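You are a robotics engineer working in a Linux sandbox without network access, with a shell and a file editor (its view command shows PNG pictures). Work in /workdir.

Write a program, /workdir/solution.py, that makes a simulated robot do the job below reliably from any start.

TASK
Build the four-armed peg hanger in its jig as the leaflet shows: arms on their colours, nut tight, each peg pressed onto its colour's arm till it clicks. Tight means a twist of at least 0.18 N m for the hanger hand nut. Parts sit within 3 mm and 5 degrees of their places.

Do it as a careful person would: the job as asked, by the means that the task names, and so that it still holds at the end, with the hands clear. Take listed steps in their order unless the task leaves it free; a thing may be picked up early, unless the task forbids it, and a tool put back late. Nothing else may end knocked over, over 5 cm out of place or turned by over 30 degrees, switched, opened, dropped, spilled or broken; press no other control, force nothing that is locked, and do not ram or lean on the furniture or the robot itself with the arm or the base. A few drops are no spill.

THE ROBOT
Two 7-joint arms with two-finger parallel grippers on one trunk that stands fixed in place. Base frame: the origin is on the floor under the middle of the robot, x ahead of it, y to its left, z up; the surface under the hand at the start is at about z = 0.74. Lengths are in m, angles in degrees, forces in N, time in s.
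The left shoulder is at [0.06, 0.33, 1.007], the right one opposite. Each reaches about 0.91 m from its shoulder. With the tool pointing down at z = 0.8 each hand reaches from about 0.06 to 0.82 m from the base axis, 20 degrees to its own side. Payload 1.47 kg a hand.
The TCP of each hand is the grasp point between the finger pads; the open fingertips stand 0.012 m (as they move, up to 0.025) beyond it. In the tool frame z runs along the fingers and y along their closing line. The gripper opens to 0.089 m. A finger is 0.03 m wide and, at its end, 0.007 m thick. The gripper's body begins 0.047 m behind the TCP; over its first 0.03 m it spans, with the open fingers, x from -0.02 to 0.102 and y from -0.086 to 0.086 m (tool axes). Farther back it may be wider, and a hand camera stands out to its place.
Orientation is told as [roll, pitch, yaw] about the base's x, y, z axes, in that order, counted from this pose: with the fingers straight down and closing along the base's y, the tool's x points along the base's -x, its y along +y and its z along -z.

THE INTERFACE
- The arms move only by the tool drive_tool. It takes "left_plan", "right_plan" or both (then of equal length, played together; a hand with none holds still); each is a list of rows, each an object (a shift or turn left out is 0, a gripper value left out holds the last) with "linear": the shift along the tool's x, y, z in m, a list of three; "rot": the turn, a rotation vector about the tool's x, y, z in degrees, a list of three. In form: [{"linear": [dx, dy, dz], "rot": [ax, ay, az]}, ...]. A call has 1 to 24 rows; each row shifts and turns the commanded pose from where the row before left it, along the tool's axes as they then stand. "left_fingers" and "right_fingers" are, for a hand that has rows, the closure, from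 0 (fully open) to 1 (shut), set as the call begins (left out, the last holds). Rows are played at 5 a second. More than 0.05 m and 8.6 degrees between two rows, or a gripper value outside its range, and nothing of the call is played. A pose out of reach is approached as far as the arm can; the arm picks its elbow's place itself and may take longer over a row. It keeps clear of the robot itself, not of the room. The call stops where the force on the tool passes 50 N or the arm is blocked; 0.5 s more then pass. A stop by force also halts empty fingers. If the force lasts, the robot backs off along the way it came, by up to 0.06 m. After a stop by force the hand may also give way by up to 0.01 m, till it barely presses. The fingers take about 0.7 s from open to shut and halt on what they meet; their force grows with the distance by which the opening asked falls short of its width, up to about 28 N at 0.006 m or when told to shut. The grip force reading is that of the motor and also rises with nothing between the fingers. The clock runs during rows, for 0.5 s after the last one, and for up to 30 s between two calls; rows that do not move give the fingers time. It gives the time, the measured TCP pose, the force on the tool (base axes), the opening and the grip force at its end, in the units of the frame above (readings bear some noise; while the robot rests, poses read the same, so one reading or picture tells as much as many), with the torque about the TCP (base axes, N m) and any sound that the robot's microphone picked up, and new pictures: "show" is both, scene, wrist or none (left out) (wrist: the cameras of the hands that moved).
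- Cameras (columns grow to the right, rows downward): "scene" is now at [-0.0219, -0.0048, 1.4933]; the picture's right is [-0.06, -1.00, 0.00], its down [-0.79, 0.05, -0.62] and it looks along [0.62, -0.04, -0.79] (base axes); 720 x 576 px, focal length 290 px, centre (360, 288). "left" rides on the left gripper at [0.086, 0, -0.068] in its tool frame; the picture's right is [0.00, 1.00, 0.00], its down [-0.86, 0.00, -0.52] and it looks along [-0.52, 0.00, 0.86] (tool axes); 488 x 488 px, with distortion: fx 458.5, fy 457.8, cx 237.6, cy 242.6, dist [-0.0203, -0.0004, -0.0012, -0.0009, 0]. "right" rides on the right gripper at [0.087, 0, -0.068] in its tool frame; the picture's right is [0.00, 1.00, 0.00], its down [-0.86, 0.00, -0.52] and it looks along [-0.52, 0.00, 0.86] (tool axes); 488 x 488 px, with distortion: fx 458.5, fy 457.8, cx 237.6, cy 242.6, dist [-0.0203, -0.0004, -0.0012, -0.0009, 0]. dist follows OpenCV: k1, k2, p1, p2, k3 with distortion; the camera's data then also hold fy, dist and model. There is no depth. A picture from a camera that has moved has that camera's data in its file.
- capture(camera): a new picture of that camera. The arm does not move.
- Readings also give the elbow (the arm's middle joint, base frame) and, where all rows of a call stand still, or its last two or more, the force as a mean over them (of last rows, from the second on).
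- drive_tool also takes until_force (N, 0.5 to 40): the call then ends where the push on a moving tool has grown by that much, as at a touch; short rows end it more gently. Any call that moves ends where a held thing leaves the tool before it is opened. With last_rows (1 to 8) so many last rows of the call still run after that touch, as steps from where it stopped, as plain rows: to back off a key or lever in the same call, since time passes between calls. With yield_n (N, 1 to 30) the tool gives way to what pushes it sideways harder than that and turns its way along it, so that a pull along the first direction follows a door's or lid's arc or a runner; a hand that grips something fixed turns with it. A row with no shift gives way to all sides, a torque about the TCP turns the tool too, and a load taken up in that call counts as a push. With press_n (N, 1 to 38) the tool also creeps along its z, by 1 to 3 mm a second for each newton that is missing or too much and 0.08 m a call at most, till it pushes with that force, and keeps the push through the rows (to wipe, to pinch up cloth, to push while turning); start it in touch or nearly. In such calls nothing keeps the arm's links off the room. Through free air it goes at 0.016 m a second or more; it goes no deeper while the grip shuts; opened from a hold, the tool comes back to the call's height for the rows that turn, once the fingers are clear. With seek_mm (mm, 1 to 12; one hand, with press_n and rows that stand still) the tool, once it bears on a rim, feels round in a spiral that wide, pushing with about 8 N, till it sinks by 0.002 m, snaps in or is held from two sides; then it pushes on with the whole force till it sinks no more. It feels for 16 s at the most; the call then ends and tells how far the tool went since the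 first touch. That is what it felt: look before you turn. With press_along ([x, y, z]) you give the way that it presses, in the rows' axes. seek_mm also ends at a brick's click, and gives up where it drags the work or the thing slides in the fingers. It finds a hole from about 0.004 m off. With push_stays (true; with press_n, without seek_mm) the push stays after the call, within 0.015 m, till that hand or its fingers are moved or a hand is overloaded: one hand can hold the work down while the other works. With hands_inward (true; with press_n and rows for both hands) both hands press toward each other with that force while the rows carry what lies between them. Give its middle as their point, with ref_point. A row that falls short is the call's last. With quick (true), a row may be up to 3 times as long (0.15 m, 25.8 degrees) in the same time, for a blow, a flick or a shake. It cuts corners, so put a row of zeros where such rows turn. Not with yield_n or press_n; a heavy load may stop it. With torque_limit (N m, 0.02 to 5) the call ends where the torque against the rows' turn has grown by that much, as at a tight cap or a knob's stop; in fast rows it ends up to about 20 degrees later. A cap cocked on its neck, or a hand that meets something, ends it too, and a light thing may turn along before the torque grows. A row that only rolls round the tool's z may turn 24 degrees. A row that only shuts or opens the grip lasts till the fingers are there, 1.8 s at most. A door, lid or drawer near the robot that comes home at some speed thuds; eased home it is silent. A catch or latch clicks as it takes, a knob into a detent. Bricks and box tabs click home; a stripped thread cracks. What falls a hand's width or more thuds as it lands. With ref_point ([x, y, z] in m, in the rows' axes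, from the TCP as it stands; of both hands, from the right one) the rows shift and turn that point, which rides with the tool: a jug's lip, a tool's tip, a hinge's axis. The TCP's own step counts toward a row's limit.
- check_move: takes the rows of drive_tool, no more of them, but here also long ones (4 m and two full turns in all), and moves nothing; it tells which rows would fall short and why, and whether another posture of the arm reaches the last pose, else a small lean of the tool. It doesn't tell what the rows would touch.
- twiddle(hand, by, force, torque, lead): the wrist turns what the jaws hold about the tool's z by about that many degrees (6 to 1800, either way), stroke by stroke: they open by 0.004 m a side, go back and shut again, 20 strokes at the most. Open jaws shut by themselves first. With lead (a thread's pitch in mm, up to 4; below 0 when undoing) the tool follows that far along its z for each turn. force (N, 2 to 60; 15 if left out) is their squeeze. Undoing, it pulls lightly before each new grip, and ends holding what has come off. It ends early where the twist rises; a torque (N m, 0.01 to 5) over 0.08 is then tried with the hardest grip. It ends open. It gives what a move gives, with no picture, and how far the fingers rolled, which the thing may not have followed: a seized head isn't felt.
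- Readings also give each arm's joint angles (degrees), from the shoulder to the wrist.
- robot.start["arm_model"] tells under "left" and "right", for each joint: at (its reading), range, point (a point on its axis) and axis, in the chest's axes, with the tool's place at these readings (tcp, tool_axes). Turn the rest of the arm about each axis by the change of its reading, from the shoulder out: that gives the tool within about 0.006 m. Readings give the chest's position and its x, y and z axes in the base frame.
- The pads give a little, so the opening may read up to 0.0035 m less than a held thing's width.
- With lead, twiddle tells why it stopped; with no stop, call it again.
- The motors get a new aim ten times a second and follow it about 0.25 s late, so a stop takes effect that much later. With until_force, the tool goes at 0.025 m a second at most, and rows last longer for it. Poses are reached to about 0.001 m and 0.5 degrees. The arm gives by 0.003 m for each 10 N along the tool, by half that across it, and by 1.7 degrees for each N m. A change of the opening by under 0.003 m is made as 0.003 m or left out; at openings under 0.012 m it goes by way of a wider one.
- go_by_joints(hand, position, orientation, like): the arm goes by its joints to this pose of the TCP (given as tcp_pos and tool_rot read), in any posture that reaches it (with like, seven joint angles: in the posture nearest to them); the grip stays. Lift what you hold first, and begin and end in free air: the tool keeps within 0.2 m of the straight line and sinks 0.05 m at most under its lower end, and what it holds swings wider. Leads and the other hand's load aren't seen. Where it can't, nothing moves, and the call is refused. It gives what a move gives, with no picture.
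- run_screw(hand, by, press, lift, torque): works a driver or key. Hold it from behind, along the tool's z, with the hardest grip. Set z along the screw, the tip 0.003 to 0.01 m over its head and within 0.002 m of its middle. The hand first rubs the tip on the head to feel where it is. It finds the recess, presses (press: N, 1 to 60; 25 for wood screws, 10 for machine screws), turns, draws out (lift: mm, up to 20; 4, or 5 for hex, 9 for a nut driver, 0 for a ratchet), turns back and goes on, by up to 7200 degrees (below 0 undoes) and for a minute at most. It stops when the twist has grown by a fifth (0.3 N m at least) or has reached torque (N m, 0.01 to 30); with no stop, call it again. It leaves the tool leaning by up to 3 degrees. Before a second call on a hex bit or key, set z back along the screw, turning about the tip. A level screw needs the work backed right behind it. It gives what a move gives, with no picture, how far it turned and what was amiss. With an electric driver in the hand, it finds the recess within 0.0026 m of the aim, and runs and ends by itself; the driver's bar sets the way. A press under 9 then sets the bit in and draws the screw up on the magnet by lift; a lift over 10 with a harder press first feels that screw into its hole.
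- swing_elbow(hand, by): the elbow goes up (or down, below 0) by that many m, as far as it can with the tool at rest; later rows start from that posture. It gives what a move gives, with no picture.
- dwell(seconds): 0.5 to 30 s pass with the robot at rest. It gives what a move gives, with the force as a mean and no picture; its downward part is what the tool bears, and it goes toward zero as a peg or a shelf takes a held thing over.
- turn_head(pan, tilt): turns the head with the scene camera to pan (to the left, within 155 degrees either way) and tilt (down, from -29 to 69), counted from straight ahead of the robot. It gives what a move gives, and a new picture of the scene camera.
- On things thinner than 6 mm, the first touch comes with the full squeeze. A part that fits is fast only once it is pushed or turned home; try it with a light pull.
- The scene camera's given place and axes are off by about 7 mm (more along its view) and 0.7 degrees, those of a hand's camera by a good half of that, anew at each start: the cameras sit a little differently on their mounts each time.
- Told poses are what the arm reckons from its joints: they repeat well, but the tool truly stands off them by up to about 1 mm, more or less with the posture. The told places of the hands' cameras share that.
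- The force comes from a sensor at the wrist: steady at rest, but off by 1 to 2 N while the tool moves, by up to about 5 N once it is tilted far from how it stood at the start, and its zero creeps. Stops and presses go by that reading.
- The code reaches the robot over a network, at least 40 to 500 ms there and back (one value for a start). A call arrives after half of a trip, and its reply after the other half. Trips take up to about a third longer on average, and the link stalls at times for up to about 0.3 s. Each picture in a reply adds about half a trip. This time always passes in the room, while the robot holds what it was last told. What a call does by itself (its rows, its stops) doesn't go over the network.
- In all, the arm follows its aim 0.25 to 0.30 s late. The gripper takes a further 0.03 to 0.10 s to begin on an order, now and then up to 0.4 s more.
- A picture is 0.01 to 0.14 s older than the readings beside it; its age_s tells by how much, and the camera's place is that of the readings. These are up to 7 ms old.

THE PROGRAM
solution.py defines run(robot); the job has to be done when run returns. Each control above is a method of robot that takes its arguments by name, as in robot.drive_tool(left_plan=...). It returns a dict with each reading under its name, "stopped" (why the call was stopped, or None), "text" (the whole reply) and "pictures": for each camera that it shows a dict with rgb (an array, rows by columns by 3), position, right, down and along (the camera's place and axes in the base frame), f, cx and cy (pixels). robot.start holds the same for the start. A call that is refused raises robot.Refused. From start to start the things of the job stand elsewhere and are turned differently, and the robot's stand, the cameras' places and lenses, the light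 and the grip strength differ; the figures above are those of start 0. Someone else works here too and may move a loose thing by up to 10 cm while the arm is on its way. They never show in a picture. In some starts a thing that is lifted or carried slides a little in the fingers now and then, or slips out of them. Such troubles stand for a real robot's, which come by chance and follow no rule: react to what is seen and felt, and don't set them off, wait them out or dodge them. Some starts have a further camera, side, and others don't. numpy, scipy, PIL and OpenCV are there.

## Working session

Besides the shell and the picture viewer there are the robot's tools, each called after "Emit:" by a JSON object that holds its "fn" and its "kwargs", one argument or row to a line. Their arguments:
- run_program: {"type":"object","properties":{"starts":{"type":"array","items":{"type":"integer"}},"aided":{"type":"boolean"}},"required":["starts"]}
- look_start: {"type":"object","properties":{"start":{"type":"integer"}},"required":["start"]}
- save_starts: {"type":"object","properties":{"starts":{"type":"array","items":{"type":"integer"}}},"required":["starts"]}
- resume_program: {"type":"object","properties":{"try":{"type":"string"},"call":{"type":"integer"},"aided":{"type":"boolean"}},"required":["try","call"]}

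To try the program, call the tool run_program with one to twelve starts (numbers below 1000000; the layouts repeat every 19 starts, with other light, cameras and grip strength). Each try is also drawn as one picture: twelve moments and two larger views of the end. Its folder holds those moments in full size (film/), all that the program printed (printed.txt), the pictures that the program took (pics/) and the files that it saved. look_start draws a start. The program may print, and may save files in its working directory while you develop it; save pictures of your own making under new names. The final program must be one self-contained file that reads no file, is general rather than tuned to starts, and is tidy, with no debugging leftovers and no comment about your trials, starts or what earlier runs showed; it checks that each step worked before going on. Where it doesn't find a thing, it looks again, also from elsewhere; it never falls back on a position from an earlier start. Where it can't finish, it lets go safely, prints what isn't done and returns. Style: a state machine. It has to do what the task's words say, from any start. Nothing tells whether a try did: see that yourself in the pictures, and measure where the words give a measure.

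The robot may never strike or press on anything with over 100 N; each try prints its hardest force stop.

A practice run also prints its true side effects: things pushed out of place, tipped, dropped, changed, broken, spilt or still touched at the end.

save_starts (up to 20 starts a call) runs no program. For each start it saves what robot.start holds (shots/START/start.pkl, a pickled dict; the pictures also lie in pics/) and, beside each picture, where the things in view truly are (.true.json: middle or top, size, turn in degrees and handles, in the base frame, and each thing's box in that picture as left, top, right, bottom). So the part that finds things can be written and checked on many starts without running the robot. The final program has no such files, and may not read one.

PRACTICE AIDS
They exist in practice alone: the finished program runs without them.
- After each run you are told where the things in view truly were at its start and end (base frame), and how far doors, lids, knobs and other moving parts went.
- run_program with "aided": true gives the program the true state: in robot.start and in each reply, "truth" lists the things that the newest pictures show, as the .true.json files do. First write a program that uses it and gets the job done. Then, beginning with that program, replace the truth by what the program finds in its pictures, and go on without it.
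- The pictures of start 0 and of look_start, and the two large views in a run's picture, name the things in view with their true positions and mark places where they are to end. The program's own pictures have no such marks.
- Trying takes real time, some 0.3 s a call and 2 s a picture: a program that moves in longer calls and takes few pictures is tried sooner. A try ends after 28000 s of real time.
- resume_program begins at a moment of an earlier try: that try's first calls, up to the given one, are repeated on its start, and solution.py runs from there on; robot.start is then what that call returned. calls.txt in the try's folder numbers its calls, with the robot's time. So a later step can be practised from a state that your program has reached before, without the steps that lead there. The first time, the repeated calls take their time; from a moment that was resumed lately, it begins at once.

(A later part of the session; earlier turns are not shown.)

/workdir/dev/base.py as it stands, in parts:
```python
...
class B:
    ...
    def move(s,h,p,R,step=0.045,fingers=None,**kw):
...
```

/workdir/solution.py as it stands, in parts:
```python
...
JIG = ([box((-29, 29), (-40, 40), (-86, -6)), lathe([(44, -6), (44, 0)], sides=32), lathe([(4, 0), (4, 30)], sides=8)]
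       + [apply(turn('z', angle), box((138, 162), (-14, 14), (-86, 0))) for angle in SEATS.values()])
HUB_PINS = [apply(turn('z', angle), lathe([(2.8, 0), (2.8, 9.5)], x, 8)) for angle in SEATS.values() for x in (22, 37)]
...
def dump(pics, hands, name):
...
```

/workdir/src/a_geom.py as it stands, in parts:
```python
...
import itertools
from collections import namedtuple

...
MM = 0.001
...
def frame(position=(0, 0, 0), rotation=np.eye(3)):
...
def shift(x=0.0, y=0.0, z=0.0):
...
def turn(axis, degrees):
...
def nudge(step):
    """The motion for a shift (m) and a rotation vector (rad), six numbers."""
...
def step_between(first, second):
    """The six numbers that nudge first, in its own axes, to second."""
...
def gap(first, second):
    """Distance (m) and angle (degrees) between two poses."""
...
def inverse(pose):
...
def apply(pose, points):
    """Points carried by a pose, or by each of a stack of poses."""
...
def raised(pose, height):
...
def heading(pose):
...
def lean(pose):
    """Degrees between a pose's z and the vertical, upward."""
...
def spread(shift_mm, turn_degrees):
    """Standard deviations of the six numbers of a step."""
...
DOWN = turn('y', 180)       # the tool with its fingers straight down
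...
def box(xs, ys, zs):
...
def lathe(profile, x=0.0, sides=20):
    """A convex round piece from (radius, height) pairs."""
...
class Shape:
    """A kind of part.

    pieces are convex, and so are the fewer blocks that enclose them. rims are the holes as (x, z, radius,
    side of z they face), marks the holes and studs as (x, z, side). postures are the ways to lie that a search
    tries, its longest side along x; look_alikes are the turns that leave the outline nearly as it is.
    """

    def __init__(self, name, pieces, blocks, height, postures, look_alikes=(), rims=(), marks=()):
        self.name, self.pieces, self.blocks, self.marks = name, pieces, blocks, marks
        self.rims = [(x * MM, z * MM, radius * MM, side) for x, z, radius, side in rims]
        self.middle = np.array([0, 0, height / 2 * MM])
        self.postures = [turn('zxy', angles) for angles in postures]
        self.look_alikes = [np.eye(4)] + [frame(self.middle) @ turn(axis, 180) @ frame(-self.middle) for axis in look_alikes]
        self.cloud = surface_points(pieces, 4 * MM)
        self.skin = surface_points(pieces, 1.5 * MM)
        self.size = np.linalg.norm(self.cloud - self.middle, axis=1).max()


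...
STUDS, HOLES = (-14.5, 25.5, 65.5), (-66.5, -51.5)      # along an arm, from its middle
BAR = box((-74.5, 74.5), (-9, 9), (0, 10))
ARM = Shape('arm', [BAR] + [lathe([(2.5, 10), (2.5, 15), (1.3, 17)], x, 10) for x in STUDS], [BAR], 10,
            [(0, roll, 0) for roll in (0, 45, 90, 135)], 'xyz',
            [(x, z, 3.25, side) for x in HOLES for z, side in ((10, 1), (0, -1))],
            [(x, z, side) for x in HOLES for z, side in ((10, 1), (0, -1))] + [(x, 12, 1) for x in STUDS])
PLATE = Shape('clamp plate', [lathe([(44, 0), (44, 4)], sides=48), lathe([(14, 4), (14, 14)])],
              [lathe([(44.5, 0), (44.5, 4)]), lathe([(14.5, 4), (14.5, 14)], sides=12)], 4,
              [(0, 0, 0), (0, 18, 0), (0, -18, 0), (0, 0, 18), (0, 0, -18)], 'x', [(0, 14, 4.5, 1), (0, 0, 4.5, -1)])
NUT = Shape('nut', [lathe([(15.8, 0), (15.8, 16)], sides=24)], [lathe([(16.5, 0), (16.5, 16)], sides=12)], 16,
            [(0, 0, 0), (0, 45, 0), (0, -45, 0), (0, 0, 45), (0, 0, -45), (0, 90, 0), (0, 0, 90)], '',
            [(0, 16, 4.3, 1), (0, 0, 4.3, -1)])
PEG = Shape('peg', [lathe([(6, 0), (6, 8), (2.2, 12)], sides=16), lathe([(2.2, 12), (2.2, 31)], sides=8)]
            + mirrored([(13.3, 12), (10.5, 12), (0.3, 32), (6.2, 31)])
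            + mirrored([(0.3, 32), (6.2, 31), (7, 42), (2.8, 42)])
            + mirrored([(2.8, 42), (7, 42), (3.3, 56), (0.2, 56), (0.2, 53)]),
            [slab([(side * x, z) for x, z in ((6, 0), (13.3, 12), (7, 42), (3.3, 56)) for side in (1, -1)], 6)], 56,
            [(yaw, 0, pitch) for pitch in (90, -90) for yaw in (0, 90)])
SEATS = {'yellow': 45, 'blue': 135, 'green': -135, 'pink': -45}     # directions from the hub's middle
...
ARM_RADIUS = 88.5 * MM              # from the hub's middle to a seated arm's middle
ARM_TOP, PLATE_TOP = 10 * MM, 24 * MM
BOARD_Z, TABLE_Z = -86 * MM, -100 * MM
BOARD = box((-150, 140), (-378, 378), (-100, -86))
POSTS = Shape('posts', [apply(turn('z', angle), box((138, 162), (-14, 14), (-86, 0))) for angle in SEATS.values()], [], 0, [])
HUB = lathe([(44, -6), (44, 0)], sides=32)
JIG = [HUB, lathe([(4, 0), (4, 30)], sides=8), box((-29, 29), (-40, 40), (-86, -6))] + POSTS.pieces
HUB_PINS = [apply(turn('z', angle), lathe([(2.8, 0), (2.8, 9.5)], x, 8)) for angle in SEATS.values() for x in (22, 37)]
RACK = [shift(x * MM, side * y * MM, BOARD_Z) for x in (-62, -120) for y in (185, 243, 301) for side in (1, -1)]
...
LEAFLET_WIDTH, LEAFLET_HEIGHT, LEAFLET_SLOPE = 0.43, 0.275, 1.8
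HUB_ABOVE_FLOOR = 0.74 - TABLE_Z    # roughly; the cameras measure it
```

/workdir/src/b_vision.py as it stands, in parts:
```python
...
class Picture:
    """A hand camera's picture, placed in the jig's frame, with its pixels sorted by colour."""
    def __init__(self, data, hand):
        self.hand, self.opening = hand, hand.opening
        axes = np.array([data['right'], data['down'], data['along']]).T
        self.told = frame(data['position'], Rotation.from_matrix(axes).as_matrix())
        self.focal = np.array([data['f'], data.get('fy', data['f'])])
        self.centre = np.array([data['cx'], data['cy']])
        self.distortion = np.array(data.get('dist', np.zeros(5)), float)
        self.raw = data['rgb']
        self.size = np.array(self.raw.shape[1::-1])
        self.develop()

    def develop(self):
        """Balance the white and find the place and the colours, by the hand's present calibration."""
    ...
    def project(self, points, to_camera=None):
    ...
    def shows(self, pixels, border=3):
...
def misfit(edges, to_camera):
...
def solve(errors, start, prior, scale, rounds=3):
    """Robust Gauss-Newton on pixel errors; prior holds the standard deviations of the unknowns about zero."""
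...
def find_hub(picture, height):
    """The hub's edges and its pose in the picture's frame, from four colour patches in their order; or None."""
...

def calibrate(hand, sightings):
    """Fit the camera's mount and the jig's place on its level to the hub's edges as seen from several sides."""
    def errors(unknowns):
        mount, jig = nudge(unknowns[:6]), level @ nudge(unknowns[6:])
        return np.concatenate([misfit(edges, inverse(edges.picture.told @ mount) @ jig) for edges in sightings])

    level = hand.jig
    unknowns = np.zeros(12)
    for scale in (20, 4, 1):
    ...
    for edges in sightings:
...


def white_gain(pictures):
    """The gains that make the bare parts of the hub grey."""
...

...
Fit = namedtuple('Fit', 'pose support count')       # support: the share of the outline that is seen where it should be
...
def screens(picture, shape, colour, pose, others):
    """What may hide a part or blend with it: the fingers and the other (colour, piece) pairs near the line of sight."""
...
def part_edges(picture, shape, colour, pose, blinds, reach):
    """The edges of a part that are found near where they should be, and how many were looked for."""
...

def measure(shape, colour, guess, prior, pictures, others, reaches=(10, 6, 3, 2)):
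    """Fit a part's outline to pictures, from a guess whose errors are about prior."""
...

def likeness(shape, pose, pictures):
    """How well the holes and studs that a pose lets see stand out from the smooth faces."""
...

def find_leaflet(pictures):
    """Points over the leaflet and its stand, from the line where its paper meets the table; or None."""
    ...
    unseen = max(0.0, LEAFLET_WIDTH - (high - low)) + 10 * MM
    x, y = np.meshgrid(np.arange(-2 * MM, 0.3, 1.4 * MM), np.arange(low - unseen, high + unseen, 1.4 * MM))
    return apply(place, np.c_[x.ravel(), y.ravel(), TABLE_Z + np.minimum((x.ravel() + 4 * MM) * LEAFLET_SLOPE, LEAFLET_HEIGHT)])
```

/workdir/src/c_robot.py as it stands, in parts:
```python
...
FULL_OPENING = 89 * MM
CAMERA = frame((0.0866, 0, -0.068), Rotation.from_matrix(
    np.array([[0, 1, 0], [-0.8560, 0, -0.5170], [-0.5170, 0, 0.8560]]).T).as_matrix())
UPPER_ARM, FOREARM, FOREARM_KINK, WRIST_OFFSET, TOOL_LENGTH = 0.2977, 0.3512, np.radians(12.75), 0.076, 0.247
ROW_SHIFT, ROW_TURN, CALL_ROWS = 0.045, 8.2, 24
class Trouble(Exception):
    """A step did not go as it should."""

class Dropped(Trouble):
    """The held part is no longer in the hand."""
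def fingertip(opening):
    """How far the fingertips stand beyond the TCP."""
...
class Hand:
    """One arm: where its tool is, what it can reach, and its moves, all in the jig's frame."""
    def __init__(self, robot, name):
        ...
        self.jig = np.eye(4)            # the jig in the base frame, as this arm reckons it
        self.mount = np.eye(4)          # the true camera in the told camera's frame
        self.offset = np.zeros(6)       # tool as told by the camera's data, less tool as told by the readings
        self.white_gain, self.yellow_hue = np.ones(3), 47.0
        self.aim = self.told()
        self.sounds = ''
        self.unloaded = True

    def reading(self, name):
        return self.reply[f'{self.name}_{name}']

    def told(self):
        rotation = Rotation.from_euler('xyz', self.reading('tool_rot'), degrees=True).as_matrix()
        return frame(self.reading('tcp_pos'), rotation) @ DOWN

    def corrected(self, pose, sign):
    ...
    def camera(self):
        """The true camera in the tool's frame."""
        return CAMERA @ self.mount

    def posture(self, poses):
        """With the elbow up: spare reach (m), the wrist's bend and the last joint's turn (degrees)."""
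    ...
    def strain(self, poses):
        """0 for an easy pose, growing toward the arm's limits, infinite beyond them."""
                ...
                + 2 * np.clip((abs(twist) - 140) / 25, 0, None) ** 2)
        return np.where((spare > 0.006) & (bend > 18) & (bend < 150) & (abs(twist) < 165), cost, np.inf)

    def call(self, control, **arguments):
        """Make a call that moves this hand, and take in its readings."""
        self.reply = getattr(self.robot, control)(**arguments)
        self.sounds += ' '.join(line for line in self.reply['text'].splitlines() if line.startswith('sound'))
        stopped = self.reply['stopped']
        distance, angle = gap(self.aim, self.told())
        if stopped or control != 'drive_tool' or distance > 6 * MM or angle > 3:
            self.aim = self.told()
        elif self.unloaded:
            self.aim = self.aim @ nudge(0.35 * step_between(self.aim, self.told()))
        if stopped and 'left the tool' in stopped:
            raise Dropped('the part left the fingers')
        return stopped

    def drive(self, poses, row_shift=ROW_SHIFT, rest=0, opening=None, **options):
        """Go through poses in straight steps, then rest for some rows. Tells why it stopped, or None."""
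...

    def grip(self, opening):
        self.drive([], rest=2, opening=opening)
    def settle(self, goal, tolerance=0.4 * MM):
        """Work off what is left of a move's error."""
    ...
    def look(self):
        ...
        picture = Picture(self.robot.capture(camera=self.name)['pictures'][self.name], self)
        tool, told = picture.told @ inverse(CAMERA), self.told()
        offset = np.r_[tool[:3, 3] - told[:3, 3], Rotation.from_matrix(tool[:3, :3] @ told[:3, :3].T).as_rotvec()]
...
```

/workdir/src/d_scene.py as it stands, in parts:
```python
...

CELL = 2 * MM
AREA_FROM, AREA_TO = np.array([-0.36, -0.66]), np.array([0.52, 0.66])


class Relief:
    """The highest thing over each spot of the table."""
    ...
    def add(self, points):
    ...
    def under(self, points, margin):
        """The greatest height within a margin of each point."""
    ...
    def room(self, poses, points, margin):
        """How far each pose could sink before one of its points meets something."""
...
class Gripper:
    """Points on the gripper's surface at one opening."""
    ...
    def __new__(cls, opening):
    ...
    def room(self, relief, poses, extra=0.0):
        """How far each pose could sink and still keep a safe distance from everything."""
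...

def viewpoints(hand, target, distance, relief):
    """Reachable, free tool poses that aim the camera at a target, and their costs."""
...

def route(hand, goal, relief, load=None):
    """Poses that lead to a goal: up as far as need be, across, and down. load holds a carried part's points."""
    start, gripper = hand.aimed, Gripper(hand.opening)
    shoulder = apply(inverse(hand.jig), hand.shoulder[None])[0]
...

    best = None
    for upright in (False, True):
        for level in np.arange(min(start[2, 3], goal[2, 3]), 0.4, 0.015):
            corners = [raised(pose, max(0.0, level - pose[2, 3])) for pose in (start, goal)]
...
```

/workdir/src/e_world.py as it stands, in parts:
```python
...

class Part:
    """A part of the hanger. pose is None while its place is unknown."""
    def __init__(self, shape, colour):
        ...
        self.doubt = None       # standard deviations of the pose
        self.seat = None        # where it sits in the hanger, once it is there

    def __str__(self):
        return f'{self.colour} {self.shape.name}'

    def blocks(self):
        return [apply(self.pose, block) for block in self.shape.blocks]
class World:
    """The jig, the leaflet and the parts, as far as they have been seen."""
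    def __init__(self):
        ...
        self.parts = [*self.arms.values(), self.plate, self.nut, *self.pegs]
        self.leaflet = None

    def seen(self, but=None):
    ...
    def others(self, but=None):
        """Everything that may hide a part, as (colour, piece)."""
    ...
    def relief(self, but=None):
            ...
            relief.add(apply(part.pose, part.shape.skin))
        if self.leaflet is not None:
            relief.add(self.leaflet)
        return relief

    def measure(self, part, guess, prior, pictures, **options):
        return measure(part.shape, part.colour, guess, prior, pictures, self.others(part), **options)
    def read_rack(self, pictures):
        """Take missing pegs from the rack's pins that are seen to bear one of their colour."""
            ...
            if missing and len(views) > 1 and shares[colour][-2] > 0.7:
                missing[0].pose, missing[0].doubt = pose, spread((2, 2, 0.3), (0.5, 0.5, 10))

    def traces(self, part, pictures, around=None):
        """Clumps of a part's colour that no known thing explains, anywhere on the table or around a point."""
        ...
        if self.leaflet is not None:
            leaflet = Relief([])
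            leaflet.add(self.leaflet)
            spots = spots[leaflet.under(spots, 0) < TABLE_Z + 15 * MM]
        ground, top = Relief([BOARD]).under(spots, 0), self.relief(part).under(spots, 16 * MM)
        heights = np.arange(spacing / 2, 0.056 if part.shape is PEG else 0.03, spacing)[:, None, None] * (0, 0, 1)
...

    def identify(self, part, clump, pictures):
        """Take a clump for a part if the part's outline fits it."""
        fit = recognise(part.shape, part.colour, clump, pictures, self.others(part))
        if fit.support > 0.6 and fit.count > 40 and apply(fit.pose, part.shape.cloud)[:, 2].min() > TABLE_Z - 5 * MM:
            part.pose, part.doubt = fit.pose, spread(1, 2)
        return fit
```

```bash
cd /workdir && python3 - <<'E'
s=open('src/b_vision.py').read()
a=s.index("def calibrate("); b=s.index("def white_gain")
s=s[:a]+'''def calibrate(hand, pictures):
    """Fit the camera's mount, and the jig's place on its level, to the seats and posts as seen from several sides."""
    def errors(unknowns):
        mount, jig = nudge(unknowns[:6]), level @ nudge(unknowns[6:])
        misfits = [misfit(edges, inverse(edges.picture.told @ mount) @ jig) for edges in sightings]
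        return np.concatenate([each - np.clip(each, -1, 1).mean() for each in misfits])

    seats = [found[0] for found in (find_hub(picture, 0) for picture in pictures) if found]
    if len(seats) < 4:
        return False
    for reach in (None, 5, 2):
        sightings = list(seats)
        for picture in pictures if reach else ():
            blinds = screens(picture, POSTS, 'wood', np.eye(4), [(None, piece) for piece in CENTRE])
            edges = part_edges(picture, POSTS, 'wood', np.eye(4), blinds, reach)[0]
            sightings += [edges] if edges and len(edges.points) > 40 else []
        level, unknowns = hand.jig, np.r_[step_between(np.eye(4), hand.mount), np.zeros(6)]
        for scale in (2, 1) if reach else (20, 4, 1):
            unknowns = solve(errors, unknowns, np.r_[spread(5, 0.6), spread((20, 20, 0.01), (0.05, 0.05, 5))], scale)
        jig = level @ nudge(unknowns[6:])
        hand.mount, hand.jig = nudge(unknowns[:6]), frame(jig[:3, 3]) @ turn('z', heading(jig))
        for picture in pictures:
            picture.develop()
    return np.median(abs(errors(unknowns))) < 0.8


'''+s[b:]
a=s.index("def measure("); b=s.index("def likeness")
s=s[:a]+'''def measure(shape, colour, guess, doubt, pictures, others, reaches=(10, 6, 3, 2), axes=None):
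    """Fit a part's outline to pictures, from a guess whose errors, in its own or the given axes, are about doubt."""
    def moved(step):
        return guess @ nudge(step) if axes is None else axes @ nudge(step) @ inverse(axes) @ guess

    def errors(step):
        pose = moved(step)
        return np.concatenate([misfit(edges, edges.picture.to_camera @ pose) for edges in sightings])

    blinds = [screens(picture, shape, colour, guess, others) for picture in pictures]
    best = np.zeros(6)
    for reach in reaches:
        found = [part_edges(picture, shape, colour, moved(best), blind, reach) for picture, blind in zip(pictures, blinds)]
        sightings = [edges for edges, _ in found if edges and len(edges.points)]
        if not sightings:
            return Fit(guess, 0.0, 0)
        best = solve(errors, best, doubt / 2, reach / 2.5)
    count = int((abs(errors(best)) < 1.2).sum())
    return Fit(moved(best), count / sum(sought for _, sought in found), count)


'''+s[b:]
s=s.replace("""        self.focal = np.array([data['f']""","""        self.told_tool = hand.told()
        self.focal = np.array([data['f']""")
open('src/b_vision.py','w').write(s)

s=open('src/a_geom.py').read()
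a=s.index("JIG = ["); b=s.index("HUB_PINS =")
s=s[:a]+"""CENTRE = [HUB, lathe([(4, 0), (4, 30)], sides=8), box((-29, 29), (-40, 40), (-86, -6))]
JIG = CENTRE + POSTS.pieces
"""+s[b:]
open('src/a_geom.py','w').write(s)

s=open('src/c_robot.py').read()
a=s.index("CAMERA = frame"); b=s.index("UPPER_ARM,")
s=s[:a]+s[b:]
a=s.index("        self.mount = np.eye(4)"); b=s.index("    def reading(")
s=s[:a]+'''        self.mount = np.eye(4)          # the true camera in the told camera's frame
        self.told_mount = np.eye(4)     # the told camera in the tool's frame
        self.offset = np.zeros(6)       # tool as told by the camera's data, less tool as told by the readings
        self.white_gain = np.ones(3)
        self.aim = self.told()
        self.sounds = ''
        self.parked = False
        self.learn_mount([Picture(robot.start['pictures'][name], self)])

    def learn_mount(self, pictures):
        mounts = np.array([inverse(picture.told_tool) @ picture.told for picture in pictures])
        self.told_mount = frame(mounts[:, :3, 3].mean(0), Rotation.from_matrix(mounts[:, :3, :3]).mean().as_matrix())

'''+s[b:]
s=s.replace("return CAMERA @ self.mount","return self.told_mount @ self.mount").replace("picture.told @ inverse(CAMERA)","picture.told @ inverse(self.told_mount)")
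s=s.replace('''        return np.where((spare > 0.006) & (bend > 18) & (bend < 150) & (abs(twist) < 165), cost, np.inf)
''','''        own_side = self.side * (self.jig @ poses)[..., 1, 3] > -0.25
        return np.where((spare > 0.006) & (bend > 18) & (bend < 150) & (abs(twist) < 165) & own_side, cost, np.inf)
''')
a=s.index("    def call("); b=s.index("    def drive(")
s=s[:a]+'''    def call(self, control, **arguments):
        """Make a call that moves this hand, take in its readings and keep track of the commanded pose."""
        self.reply = getattr(self.robot, control)(**arguments)
        self.sounds += ' '.join(line for line in self.reply['text'].splitlines() if line.startswith('sound'))
        stopped = self.reply['stopped']
        distance, angle = gap(self.aim, self.told())
        if stopped or control != 'drive_tool' or 'press_n' in arguments or distance > 6 * MM or angle > 3:
            self.aim = self.told()
        else:
            self.aim = self.aim @ nudge(0.35 * step_between(self.aim, self.told()))
        if stopped and 'left the tool' in stopped:
            raise Dropped('it left the fingers')
        return stopped

'''+s[b:]
s=s.replace('''    def grip(self, opening):''','''    def move(self, poses, **options):
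        """Go through poses in free air."""
        stopped = self.drive(poses, **options)
        if stopped or gap(self.pose, poses[-1])[0] > 12 * MM:
            raise Trouble(f'the {self.name} hand did not get where it was sent: {stopped}')

    def touch(self, goal, force):
        """Go toward a pose until the tool meets something. Tells how far short of it the tool is."""
        self.drive([goal], row_shift=4 * MM, until_force=force)
        return gap(self.pose, goal)[0]

    def press(self, force, **options):
        """Push straight down with a force."""
        self.drive([], rest=2, press_n=force, press_along=(-self.pose[2, :3]).round(4).tolist(), **options)

    def grip(self, opening):''')
open('src/c_robot.py','w').write(s)

s=open('src/d_scene.py').read()
a=s.index("def viewpoints("); b=s.index("def route(")
s=s[:a]+'''def viewpoints(hand, points, distance, count, relief):
    """Reachable, free tool poses from which the camera sees points from different sides, in a handy order."""
    tilts = [(0, 0), (12, 0), (-12, 0), (24, 0), (-24, 0), (36, 0), (-36, 0), (0, 12), (0, -12), (0, 24), (0, -24)]
    poses = np.array([turn('z', yaw) @ DOWN @ turn('yx', tilt) for yaw in range(0, 360, 15) for tilt in tilts])
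    cameras = poses @ hand.camera
    looks = cameras[:, :3, 2]
    eyes = points.mean(0) - distance * looks
    poses[:, :3, 3] = eyes - cameras[:, :3, 3]
    sight = points[:, None] + (eyes[:, None, None] - points[:, None]) * np.linspace(0.1, 0.9, 40)[:, None]
    blocked = (relief.under(sight, 0) > sight[..., 2]).any(-1).mean(-1)
    slant = np.degrees(np.arccos(-looks[:, 2]))
    costs = hand.strain(poses) + ((180 - lean(poses)) / 24) ** 2 + 5 * blocked + np.clip(slant - 40, 0, None) / 4
    costs[Gripper(FULL_OPENING).room(relief, poses, 10 * MM) < 10 * MM] = np.inf
    twists = hand.posture(poses)[2] - hand.posture(hand.pose)[2]
    chosen, ranks = [], costs + abs(twists) / 150
    while len(chosen) < count and ranks.min() < np.inf:
        chosen.append(ranks.argmin())
        apart = np.degrees(np.arccos(np.clip(looks @ looks[chosen].T, -1, 1))).min(1)
        ranks = np.where(apart > 12, costs - np.minimum(apart, 48) / 10, np.inf)
    chosen.sort(key=lambda index: twists[index])
    return poses[chosen[::-1] if chosen and abs(twists[chosen[-1]]) < abs(twists[chosen[0]]) else chosen]


'''+s[b:]
s=s.replace("def route(hand, goal, relief, load=None):","def route(hand, goal, opening, relief, load=None):").replace("hand.aimed, Gripper(hand.opening)","hand.aimed, Gripper(opening)")
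s=s.replace("np.arange(min(start[2, 3], goal[2, 3]), 0.4, 0.015)","np.arange(max(min(start[2, 3], goal[2, 3]), lowest), 0.4, 0.015)")
s=s.replace("""    best = None
    for upright""","""    best = None
    lowest = CRUISE if gap(start, goal)[0] > 40 * MM else -np.inf
    for upright""")
s=s.replace("CELL = 2 * MM\n","CELL = 2 * MM\nCRUISE = 30 * MM        # the least height of the TCP on longer ways\n")
open('src/d_scene.py','w').write(s)
s=open('src/e_world.py').read()
s=s.replace("def measure(self, part, guess, prior,","def measure(self, part, guess, doubt,").replace("guess, prior, pictures","guess, doubt, pictures")
s=s.replace("""        self.leaflet = None
""","""        self.leaflet = leaflet_points(shift(0.16), -0.45, 0.45)     # as near as it may stand, until it is seen
""").replace("""        if self.leaflet is not None:
            relief.add(self.leaflet)
""","""        relief.add(self.leaflet)
""").replace("""        if self.leaflet is not None:
            leaflet = Relief([])
            leaflet.add(self.leaflet)
            spots = spots[leaflet.under(spots, 0) < TABLE_Z + 15 * MM]
""","""        leaflet = Relief([])
        leaflet.add(self.leaflet)
        spots = spots[leaflet.under(spots, 0) < TABLE_Z + 15 * MM]
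""")
a=s.index("    def identify(")
s=s[:a]+'''    def identify(self, part, clump, pictures):
        """Take a clump for a part if the part's outline fits it."""
        fit = recognise(part.shape, part.colour, clump, pictures, self.others(part))
        if fit.support < 0.6 or fit.count < 40 or apply(fit.pose, part.shape.cloud)[:, 2].min() < TABLE_Z - 6 * MM:
            return False
        if part.shape is NUT and lean(fit.pose) > 90:
            fit = fit._replace(pose=fit.pose @ shift(z=2 * NUT.middle[2]) @ turn('x', 180))
        part.pose, part.doubt = fit.pose, spread(1, 2)
        level = BOARD_Z if fit.pose[2, 3] > (BOARD_Z + TABLE_Z) / 2 else TABLE_Z
        if lean(fit.pose) < 7 and abs(fit.pose[2, 3] - level) < 2.5 * MM:
            flat = self.measure(part, shift(*fit.pose[:2, 3], level) @ turn('z', heading(fit.pose)), FLAT, pictures)
            if flat.support > fit.support - 0.1:
                part.pose, part.doubt = flat.pose, FLAT
        return True
'''
s=s.replace("spread((2, 2, 0.3), (0.5, 0.5, 10))","FLAT").replace("class Part:","FLAT = spread((3, 3, 0.2), (0.3, 0.3, 10))      # the doubt about a part that stands on a known level\n\n\nclass Part:")
open('src/e_world.py','w').write(s)
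s=open('src/b_vision.py').read()
a=s.index("    x, y = np.meshgrid(np.arange(-2 * MM")
s=s[:a]+"    return leaflet_points(place, low - unseen, high + unseen)\n"
s=s.replace("def find_leaflet(",'''def leaflet_points(foot, low, high):
    """Points over a leaflet that leans back from the y axis of foot, between two values of y."""
    x, y = (grid.ravel() for grid in np.meshgrid(np.arange(-2 * MM, 0.3, 1.4 * MM), np.arange(low, high, 1.4 * MM)))
    return apply(foot, np.c_[x, y, TABLE_Z + np.minimum((x + 4 * MM) * LEAFLET_SLOPE, LEAFLET_HEIGHT)])


def find_leaflet(''')
open('src/b_vision.py','w').write(s)
E
cat > src/f_plan.py <<'E'


# ---------------------------------------------------------------- choosing grasps

APPROACH = 45 * MM      # the last stretch to a part, along the fingers
SPARE_OPENING = 14 * MM
RELEASE_OPENING = 9 * MM

# pose: the tool in the held part's frame; reach: the same before the jaws have turned the part flat between them
Grasp = namedtuple('Grasp', 'pose reach width cost')
Option = namedtuple('Option', 'cost hand grasp')


def grasps_at(axes, centre, depth, width, cost, pitches, skews=(0,)):
    """Grasps from the z side of axes, closing along their y, with the fingertips depth (mm) beyond centre (mm)."""
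    found = []
    for flip, pitch, skew in itertools.product((0, 180), pitches, skews):
        pivot = shift(*np.multiply(centre, MM)) @ axes
        tool = turn('y', pitch) @ turn('z', flip) @ DOWN @ shift(z=depth(abs(np.radians(pitch))) * MM - fingertip(width * MM))
        found.append(Grasp(pivot @ tool, pivot @ turn('x', skew) @ tool, width * MM, cost + (pitch / 35) ** 2 + abs(skew) / 6))
    return found


def above(height):
    """The depth that keeps the fingertips' corners no more than height (mm) under the centre, whatever the pitch."""
    return lambda pitch: (height - 15 * np.sin(pitch)) / np.cos(pitch)


def arm_grasps():
    found = []
    for x in (0, -15, 15, -30, 30, -45, 45, -58, 58):
        found += grasps_at(np.eye(4), (x, 0, 5), above(3.2), 18, (x / 35) ** 2, (0, 14, -14, 26, -26), (0, 12, -12, 24, -24))
    for (x, cost), side in itertools.product(((-36, 1), (-50, 2), (5.5, 2), (45.5, 3)), (90, -90)):
        for depth, extra in ((5, 0), (1, 1), (-2, 3)):
            found += grasps_at(turn('x', side), (x, 0, 5), above(depth), 10, cost + extra, (0,), (0, 15, -15, 30, -30, 45, -45))
    return found


def round_grasps(centre, depths, width, pitches):
    return [grasp for yaw in range(0, 180, 15) for depth, cost in depths
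            for grasp in grasps_at(turn('z', yaw), centre, depth, width, cost, pitches)]


GRASPS = {
    ARM: arm_grasps(),
    PLATE: round_grasps((0, 0, 9), [(above(3.4), 0)], 28, (0, 12, -12)),
    NUT: round_grasps((0, 0, 8), [(above(5), 0), (above(1), 1)], 31.5, (0, 15, -15, 30, -30))
    + round_grasps((0, 0, 8), [(lambda pitch: 4, 1)], 31.5, (45, -45, 60, -60)),
    PEG: grasps_at(np.eye(4), (0, 0, 42), lambda pitch: 11, 12, 0, (0, 12, -12, 24, -24, 36, -36, 48, -48))
    + grasps_at(turn('z', 90), (0, 0, 42), above(4.5), 14, 4, (42, -42, 54, -54))}

# How a part may be let go on the board: its tilt about x then, the tilt at which it comes to rest, and the cost.
LAYINGS = {
    ARM: [(0, 0, 0)] + [(side * tilt, side * rest, cost) for side in (1, -1)
                        for tilt, rest, cost in ((22, 0, 1), (42, 0, 2), (90, 90, 15), (105, 90, 17), (137, 137, 30))],
    PLATE: [(0, 0, 0), (20, 0, 3)],
    NUT: [(0, 0, 0), (20, 0, 3), (40, 0, 5)],
    PEG: [(0, 0, 0), (90, 90, 20), (-90, -90, 20)]}


def open_width(grasp):
    """The opening with which a part is approached."""
    return grasp.width + SPARE_OPENING + gap(grasp.pose, grasp.reach)[1] * 0.25 * MM


def backed(poses, distance=APPROACH):
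    return poses @ shift(z=-distance)


def effort(hand, poses):
    """The cost of holding the tool in poses."""
    tilt = 180 - lean(poses)
    return hand.strain(poses) + np.where(tilt < 52, (tilt / 30) ** 2, np.inf)


def access(hand, poses, openings, relief):
    """The cost of working at poses: within reach, and free at both openings and on the way in along the fingers."""
    costs = effort(hand, poses) + hand.strain(backed(poses)) / 4
    for opening, distance in [(openings[0], 0.0)] + [(openings[1], share * APPROACH) for share in (0, 0.3, 1)]:
        left = np.flatnonzero(costs < np.inf)
        costs[left[Gripper(opening).room(relief, backed(poses[left], distance)) < 0]] = np.inf
    left = np.flatnonzero(costs < np.inf)
    costs[left[Gripper(openings[1]).room(relief, poses[left], 4 * MM) < 0]] += 1.5
    return costs


def pick_options(hands, part, relief):
    """Every grasp with which a hand can take a part where it lies, the cheapest first."""
    options, alike = [], {}
    for grasp in GRASPS[part.shape]:
        alike.setdefault((grasp.width, round(open_width(grasp), 3)), []).append(grasp)
    for hand, (openings, grasps) in itertools.product(hands, alike.items()):
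        costs = access(hand, part.pose @ np.array([grasp.reach for grasp in grasps]), openings, relief)
        options += [Option(cost + grasp.cost, hand, grasp) for cost, grasp in zip(costs, grasps) if cost < np.inf]
    return sorted(options, key=lambda option: option.cost)


def best_seat(hand, part, grasp, seats, relief):
    """The cost and the pose of the best of the seats for a part in a grasp."""
    if part.shape is NUT and 180 - lean(grasp.pose) > 4:
        return np.inf, None
    costs = access(hand, seats @ grasp.pose, (grasp.width, grasp.width + RELEASE_OPENING), relief)
    return costs.min(), seats[costs.argmin()]


def direct_option(part, options, seats, relief):
    """The option that takes a part to a seat most easily, with the whole cost; or None."""
    best = None
    for option in options:
        if best and option.cost >= best.cost:
            break
        cost = option.cost + best_seat(option.hand, part, option.grasp, seats, relief)[0]
        if cost < (best.cost if best else np.inf):
            best = option._replace(cost=cost)
    return best


def stopovers(hands, part, seats, relief):
    """Poses in which a part may be let go on a free spot of the board, and the cost of going on from each."""
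    shape = part.shape
    onward = [(hand, np.array([grasp.pose for grasp in GRASPS[shape] if grasp.cost < 2
                               and best_seat(hand, part, grasp, seats, relief)[0] < np.inf])) for hand in hands]
    spots = np.array([shift(x, y, BOARD_Z) @ turn('z', yaw) for x in np.arange(-0.12, 0.12, 0.03)
                      for y in np.arange(-0.33, 0.34, 0.03) for yaw in range(0, 360, 30)])
    poses, costs = [], []
    for tilt, rest, cost in LAYINGS[shape]:
        let_go, rested = (raised(tilted, -apply(tilted, shape.cloud)[:, 2].min())
                          for tilted in (turn('x', angle) @ frame(-shape.middle) for angle in (tilt, rest)))
        placed = apply(spots @ rested, shape.cloud[::4])
        on_board = ((placed[..., :2] > BOARD[0, :2] + 12 * MM) & (placed[..., :2] < BOARD[-1, :2] - 12 * MM)).all((1, 2))
        free = spots[on_board & (relief.under(placed, 26 * MM).max(1) < BOARD_Z + MM)]
        further = np.full(len(free), 12.0)
        for hand, tools in onward if rest == 0 and len(free) else ():
            if len(tools):
                further = np.minimum(further, effort(hand, (free @ rested)[:, None] @ tools).min(1))
        cramped = relief.under(apply(free, shape.middle[None])[:, 0], 76 * MM) > -40 * MM
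        poses.append(free @ let_go)
        costs.append(cost + further + 3 * cramped)
    return np.concatenate(poses), np.concatenate(costs)


def best_stopover(hand, grasp, poses, costs, relief):
    """The cost and the pose of the best of the stopovers for a part in a grasp."""
    order = np.argsort(costs + effort(hand, poses @ grasp.pose))[:150]
    tools = raised(poses[order] @ grasp.pose, 2 * MM)
    totals = costs[order] + access(hand, tools, (grasp.width, grasp.width + 4 * MM), relief)
    return (totals.min(), poses[order[totals.argmin()]]) if len(order) else (np.inf, None)
E
cat > src/g_job.py <<'E'


# ---------------------------------------------------------------- the job

OVERVIEW = [(0.08, 0.03), (0.08, 0.27), (-0.12, 0.31)]      # spots to look at, on a hand's own side
OUTSKIRTS = [(-0.16, 0.0), (0.22, 0.1), (0.2, 0.42), (-0.05, 0.48)]
NEAR, FAR = 0.19, 0.44
NUT_TORQUE = 0.27
ATTEMPTS = 8


class Job:
    """The state machine. Each state is a method that returns the next state, or None at the end."""

    def __init__(self, robot):
        self.hands = [Hand(robot, name) for name in ('right', 'left')]
        self.world = World()
        self.part = None        # the part being worked on, the poses it may take, and the hand and grasp for it
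        self.seats = None
        self.hand = None
        self.grasp = None
        self.holding = False
        self.tight = False
        self.attempts = Counter()

    def run(self):
        state = self.find_jig
        while state:
            try:
                state = state()
            except Trouble as trouble:
                print(f'{self.part or "jig"}: {trouble}')
                state = self.recover

    # ------------------------------------------------------------ moving and looking

    def travel(self, hand, goal, opening=None, relief=None):
        """Take a hand to a pose in free air, with the other one out of the way."""
        for other in self.hands:
            if other is not hand and not other.parked:
                self.park(other, relief)
        self.go(hand, goal, opening, relief)

    def go(self, hand, goal, opening=None, relief=None):
        carrying = self.holding and hand is self.hand
        load = apply(inverse(self.grasp.pose), self.part.shape.cloud) if carrying else None
        narrower = opening is not None and opening < hand.opening
        relief = relief or self.world.relief()
        hand.parked = False
        way = route(hand, goal, opening if narrower else hand.opening, relief, load)
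        hand.move(way, rest=1, opening=opening if narrower else None)
        if opening is not None and opening > hand.opening + 2 * MM:
            hand.grip(opening)
        if abs(hand.reading('joint angles')[2]) > 70:
            hand.call('swing_elbow', hand=hand.name, by=0.2)

    def park(self, hand, relief=None):
        place = frame(hand.shoulder + (0.36, hand.side * 0.26, 0.05)) @ turn('z', hand.side * 130) @ DOWN
        self.go(hand, inverse(hand.jig) @ place, relief=relief)
        hand.parked = True

    def views(self, hand, points, distance, count):
        """Pictures of points from several sides."""
        pictures = []
        for pose in viewpoints(hand, np.reshape(points, (-1, 3)), distance, count, self.world.relief(self.part)):
            self.travel(hand, pose, FULL_OPENING)
            pictures.append(hand.look())
        return pictures

    def nearest_hand(self, point):
        return min(self.hands, key=lambda hand: np.linalg.norm(apply(hand.jig, point[None])[0] - hand.shoulder)
                   + 0.06 * hand.parked)

    def inspect(self, part, points):
        """Look closely at what seems to be a part. Tells whether it is one; if so, its pose is taken."""
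        middle = points.mean(0)
        some = points[np.linspace(0, len(points) - 1, 12).astype(int)]
        pictures = self.views(self.nearest_hand(middle), some - some.mean(0) + middle, NEAR, 3)
        clumps_seen = self.world.traces(part, pictures, middle) if pictures else []
        part.inspected = any(self.world.identify(part, clump, pictures) for clump in clumps_seen[:2])
        return part.inspected

    # ------------------------------------------------------------ states: getting to know the place

    def find_jig(self):
        """Find the hub from high up."""
        anything = Relief([box((-400, 600), (-700, 700), (0, 70))])
        hand = self.hands[0]
        for each in self.hands:
            each.jig = shift(0.55, 0, HUB_ABOVE_FLOOR)
        for x, y in itertools.product((-0.14, -0.24, -0.05), (-0.04, 0.1, -0.2)):
            self.travel(hand, shift(x, y, 0.26) @ DOWN, relief=anything)
            found = find_hub(hand.look(), 0)
            if found:
                hub = hand.jig @ found[1]
                for each in self.hands:
                    each.jig = shift(*hub[:2, 3], HUB_ABOVE_FLOOR) @ turn('z', heading(hub))
                return self.survey
        raise Trouble('the hub is not to be seen')

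    def survey(self):
        """Calibrate each hand on the jig, and look over the table with it."""
        world, overview = self.world, []
        for hand in self.hands:
            pictures = self.views(hand, (0, 0, 0), NEAR, 4)
            self.feel_level(hand)
            for x, y in OVERVIEW:
                pictures += self.views(hand, (x, hand.side * y, BOARD_Z), FAR, 2)
            hand.learn_mount(pictures)
            hand.white_gain = white_gain(pictures[:4])
            for picture in pictures:
                picture.develop()
            if not calibrate(hand, pictures):
                raise Trouble(f'the {hand.name} camera does not agree with the jig')
            overview += pictures[4:]
        leaflet = find_leaflet(overview)
        world.leaflet = world.leaflet if leaflet is None else leaflet
        world.read_rack(overview)
        for part in world.parts:
            for clump in world.traces(part, overview)[:4] if part.pose is None else ():
                middle = clump.mean(0)
                showing = [picture for picture in overview if picture.shows(picture.project(middle[None]), 30).all()]
                showing.sort(key=lambda picture: np.linalg.norm(picture.camera[:3, 3] - middle))
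                if world.identify(part, clump, showing[:4]):
                    break
        return self.next_step

    def feel_level(self, hand):
        """Touch a post's top with the fingertips, which fixes the jig's height."""
        opening = 6 * MM
        post = turn('z', hand.side * 135) @ shift(0.15, 0, fingertip(opening)) @ DOWN
        self.travel(hand, raised(post, 25 * MM), opening)
        hand.look()
        for depth, back in ((20 * MM, 4 * MM), (8 * MM, 25 * MM)):
            if hand.touch(raised(hand.aimed, -25 * MM - depth), 2) < MM:
                raise Trouble('the post is not there')
            hand.jig = raised(hand.jig, hand.pose[2, 3] - fingertip(hand.opening))
            hand.move([raised(post, back)])

    # ------------------------------------------------------------ states: one part after the other

    def next_step(self):
        """Choose the next part and its seats, in the leaflet's order."""
        world = self.world
        loose = [part for part in world.parts if part.seat is None]
        if not loose or world.nut.seat is not None and not self.tight:
            return self.tighten if loose or not self.tight else self.review
        alike = [part for part in loose if part.shape is loose[0].shape and (part.shape is ARM or part.colour == loose[0].colour)]
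        missing = [part for part in alike if part.pose is None]
        if missing:
            self.part = missing[0]
            return self.search
        if loose[0].shape is ARM:
            self.part = self.choose_arm(alike)
            self.seats = arm_seat(self.part.colour)[None]
        elif loose[0].shape is PEG:
            self.part, self.seats = self.choose_peg(alike)
        else:
            self.part = loose[0]
            height = ARM_TOP if self.part is world.plate else PLATE_TOP
            self.seats = np.array([shift(z=height) @ turn('z', yaw) for yaw in range(0, 360, 30)])
        return self.plan if self.part.inspected else self.examine

    def choose_arm(self, arms):
        """The arm that lies nearest to the seats of the others, so that none of them comes to lie over it."""
        def clearance(arm):
            lines = [apply(arm_seat(other.colour), ARM.cloud[::9]) for other in arms if other is not arm]
            return min((np.linalg.norm(line[:, :2] - arm.pose[:2, 3], axis=1).min() for line in lines), default=0)
        return min(arms, key=lambda arm: clearance(arm) + (lean(arm.pose) > 60))

    def choose_peg(self, pegs):
        """The peg for the outermost free stud, out of the easiest way to share the studs among the pegs."""
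        arm = self.world.arms[pegs[0].colour]
        studs = [arm.pose @ shift(x * MM, 0, ARM_TOP) for x in STUDS[::-1]]
        taken = [peg.pose for peg in self.world.pegs if peg.seat is not None]
        seats = [np.array([stud, stud @ turn('z', 180)]) for stud in studs
                 if all(gap(stud, pose)[0] > 15 * MM for pose in taken)]
        costs = []
        for peg in pegs:
            relief = self.world.relief(peg)
            options = pick_options(self.hands, peg, relief)
            costs.append([getattr(direct_option(peg, options, seat, relief), 'cost', 30 if options else 60) for seat in seats])
        order = min(itertools.permutations(range(len(pegs))),
                    key=lambda order: sum(costs[peg][stud] * 0.99 ** stud for stud, peg in enumerate(order)))
        return pegs[order[0]], seats[0]

    def examine(self):
        """Measure the part from close by."""
        part = self.part
        if self.inspect(part, apply(part.pose, part.shape.cloud)):
            return self.plan
        raise Lost('it is not where it was')

    def search(self):
        """Look for a part: around where it was last, then all over the table."""
        part, world, pictures, tried = self.part, self.world, [], []
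        spots = [(x, hand.side * y) for spots in (OVERVIEW, OUTSKIRTS) for hand in self.hands for x, y in spots]
        spots.sort(key=lambda spot: np.linalg.norm(spot - part.last_seen[:2]))
        for spot in [part.last_seen[:2]] + spots:
            target = np.r_[spot, BOARD_Z]
            pictures += self.views(self.nearest_hand(target), target, FAR, 3)
            world.read_rack(pictures)
            if part.pose is not None:
                return self.next_step
            for clump in world.traces(part, pictures)[:3]:
                if all(np.linalg.norm(clump.mean(0) - place) > 20 * MM for place in tried):
                    tried.append(clump.mean(0))
                    if self.inspect(part, clump):
                        return self.next_step
        self.attempts[part] += ATTEMPTS // 2
        raise Trouble('it is not to be found')

    def plan(self):
        """Choose the hand and the grasp: straight to the seat if possible, else by way of the board."""
        part, relief = self.part, self.world.relief(self.part)
        options = pick_options(self.hands, part, relief)
        best = direct_option(part, options, self.seats, relief)
        if options and (best is None or best.cost > options[0].cost + 12):
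            stops = stopovers(self.hands, part, self.seats, relief)
            ways = [option._replace(cost=option.cost + 6 + best_stopover(option.hand, option.grasp, *stops, relief)[0])
                    for option in options[:60]]
            best = min(ways + [best] * bool(best), key=lambda option: option.cost)
        if best is None or best.cost == np.inf:
            raise Lost('no grasp reaches it')
        _, self.hand, self.grasp = best
        return self.pick

    def pick(self):
        """Check the part's place from just above it, grip it and lift it."""
        part, hand, grasp = self.part, self.hand, self.grasp
        self.travel(hand, backed(part.pose @ grasp.reach), open_width(grasp))
        fit = self.world.measure(part, part.pose, part.doubt, [hand.look()])
        if fit.support < 0.55 or fit.count < 20 or gap(fit.pose, part.pose)[0] > 5 * MM:
            raise Lost('it is not where it was')
        part.pose = fit.pose
        goal = part.pose @ grasp.reach
        hand.move([backed(goal, 22 * MM)], rest=1)
        hand.settle(backed(goal, 22 * MM))
        if hand.touch(goal, 5) > 2 * MM:
            hand.move([backed(goal)])
            raise Lost('the fingers met something on the way to it')
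        hand.settle(goal)
        hand.grip(0)
        if not -3.5 * MM < hand.opening - grasp.width < 2.5 * MM + 10 * MM * (gap(grasp.pose, grasp.reach)[1] > 20):
            hand.grip(open_width(grasp))
            hand.move([backed(goal)])
            raise Lost('the fingers did not close on it')
        error = step_between(goal, hand.pose) * (1, 0, 1, 0, 1, 0)
        self.grasp = grasp._replace(pose=grasp.pose @ nudge(error))
        self.holding = True
        part.forget()
        hand.move([raised(hand.aimed, 14 * MM)], row_shift=7 * MM)
        hand.move([raised(hand.aimed, 20 * MM)])
        self.check_hold(skew=gap(grasp.pose, grasp.reach)[1])
        return self.deliver

    def check_hold(self, skew=0.0):
        """See how the part sits between the fingers. Tells how far it has moved there."""
        part, hand = self.part, self.hand
        picture = hand.look()
        guess = picture.tool @ inverse(self.grasp.pose)
        pads = picture.tool @ shift(z=fingertip(hand.opening) - 8 * MM)
        steady = self.world.measure(part, guess, spread((0.3, 1, 0.3), (0.3 + skew, 0.4, 0.5)), [picture], axes=pads)
        slid = self.world.measure(part, guess, spread((4, 1, 4), (0.5 + skew, 8, 0.5)), [picture], axes=pads,
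                                  reaches=(24, 14, 8, 4, 2))
        fit = slid if slid.support > steady.support + 0.12 else steady
        if hand.opening < self.grasp.width - 4 * MM:
            raise Dropped('the fingers are empty')
        if fit.support > 0.45:
            self.grasp = self.grasp._replace(pose=inverse(fit.pose) @ picture.tool)
        return gap(guess, fit.pose)[0]

    def deliver(self):
        """Carry the part to just over its seat, if the grasp allows."""
        part, hand = self.part, self.hand
        for _ in range(4):
            relief = self.world.relief()
            cost, seat = best_seat(hand, part, self.grasp, self.seats, relief)
            if cost == np.inf:
                break
            self.travel(hand, raised(seat, part.shape.entry + 8 * MM) @ self.grasp.pose)
            if self.check_hold() < 1.5 * MM:
                self.seat = seat
                return self.insert
        return self.set_down

    def set_down(self):
        """Lay the part on a free spot of the board, to take it anew."""
        part, hand, relief = self.part, self.hand, self.world.relief()
        self.attempts[part] += 1
        cost, pose = best_stopover(hand, self.grasp, *stopovers(self.hands, part, self.seats, relief), relief)
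        if cost == np.inf:
            raise Trouble('there is no place to lay it down')
        self.travel(hand, raised(pose, 20 * MM) @ self.grasp.pose)
        self.check_hold()
        hand.touch(raised(pose, -8 * MM) @ self.grasp.pose, 2)
        if lean(pose) > 10:
            hand.move([raised(hand.aimed, 3 * MM)])
        self.let_go(6 * MM)
        part.inspected = False
        return self.examine

    def let_go(self, extra=RELEASE_OPENING):
        """Open the fingers a little and draw them back."""
        hand = self.hand
        self.part.pose, self.part.doubt = hand.pose @ inverse(self.grasp.pose), spread(1.5, 3)
        self.holding = False
        hand.grip(hand.opening + extra)
        hand.move([backed(hand.aimed, 14 * MM)], row_shift=7 * MM)
        hand.move([backed(hand.aimed, APPROACH - 14 * MM)], rest=1)

    def insert(self):
        """Lower the part onto its pins or stud and press it home."""
        part, hand = self.part, self.hand
        goal = self.seat @ self.grasp.pose
        over = raised(goal, part.shape.entry + 2 * MM)
        hand.move([over], rest=1)
        hand.settle(over, 0.3 * MM)
        hand.sounds = ''
        hand.touch(raised(hand.aimed, -part.shape.entry - 3 * MM), 3)
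        if part.shape is NUT:
            hand.press(5)
            self.holding, part.pose, part.seat = False, self.seat, self.seat
            return self.tighten
        hand.press(6)
        if hand.pose[2, 3] - goal[2, 3] > part.shape.entry - 3 * MM:
            hand.press(8, seek_mm=5)
        for force in (15, 25, 38) if part.shape is PEG else ():
            if 'click' not in hand.sounds:
                hand.press(force)
        self.short = hand.pose[2, 3] - goal[2, 3]
        self.let_go()
        return self.verify

    def verify(self):
        """See that the part sits as it should."""
        part = self.part
        fit = self.world.measure(part, self.seat, FLAT, [self.hand.look()])
        part.pose, part.seat = fit.pose, self.seat
        return self.next_step

    def tighten(self):
        """Run the nut down until it takes the torque."""
        hand = self.hand
        for _ in range(4):
            hand.call('twiddle', hand=hand.name, by=1800, force=15, torque=NUT_TORQUE, lead=1.5)
            if 'tight' in hand.reply['text'] or hand.reply['stopped']:
                break
        self.tight = True
        hand.move([backed(hand.pose)], rest=1)
        hand.look()
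        return self.next_step

    def review(self):
        return self.withdraw

    # ------------------------------------------------------------ states: trouble, and the end

    def recover(self):
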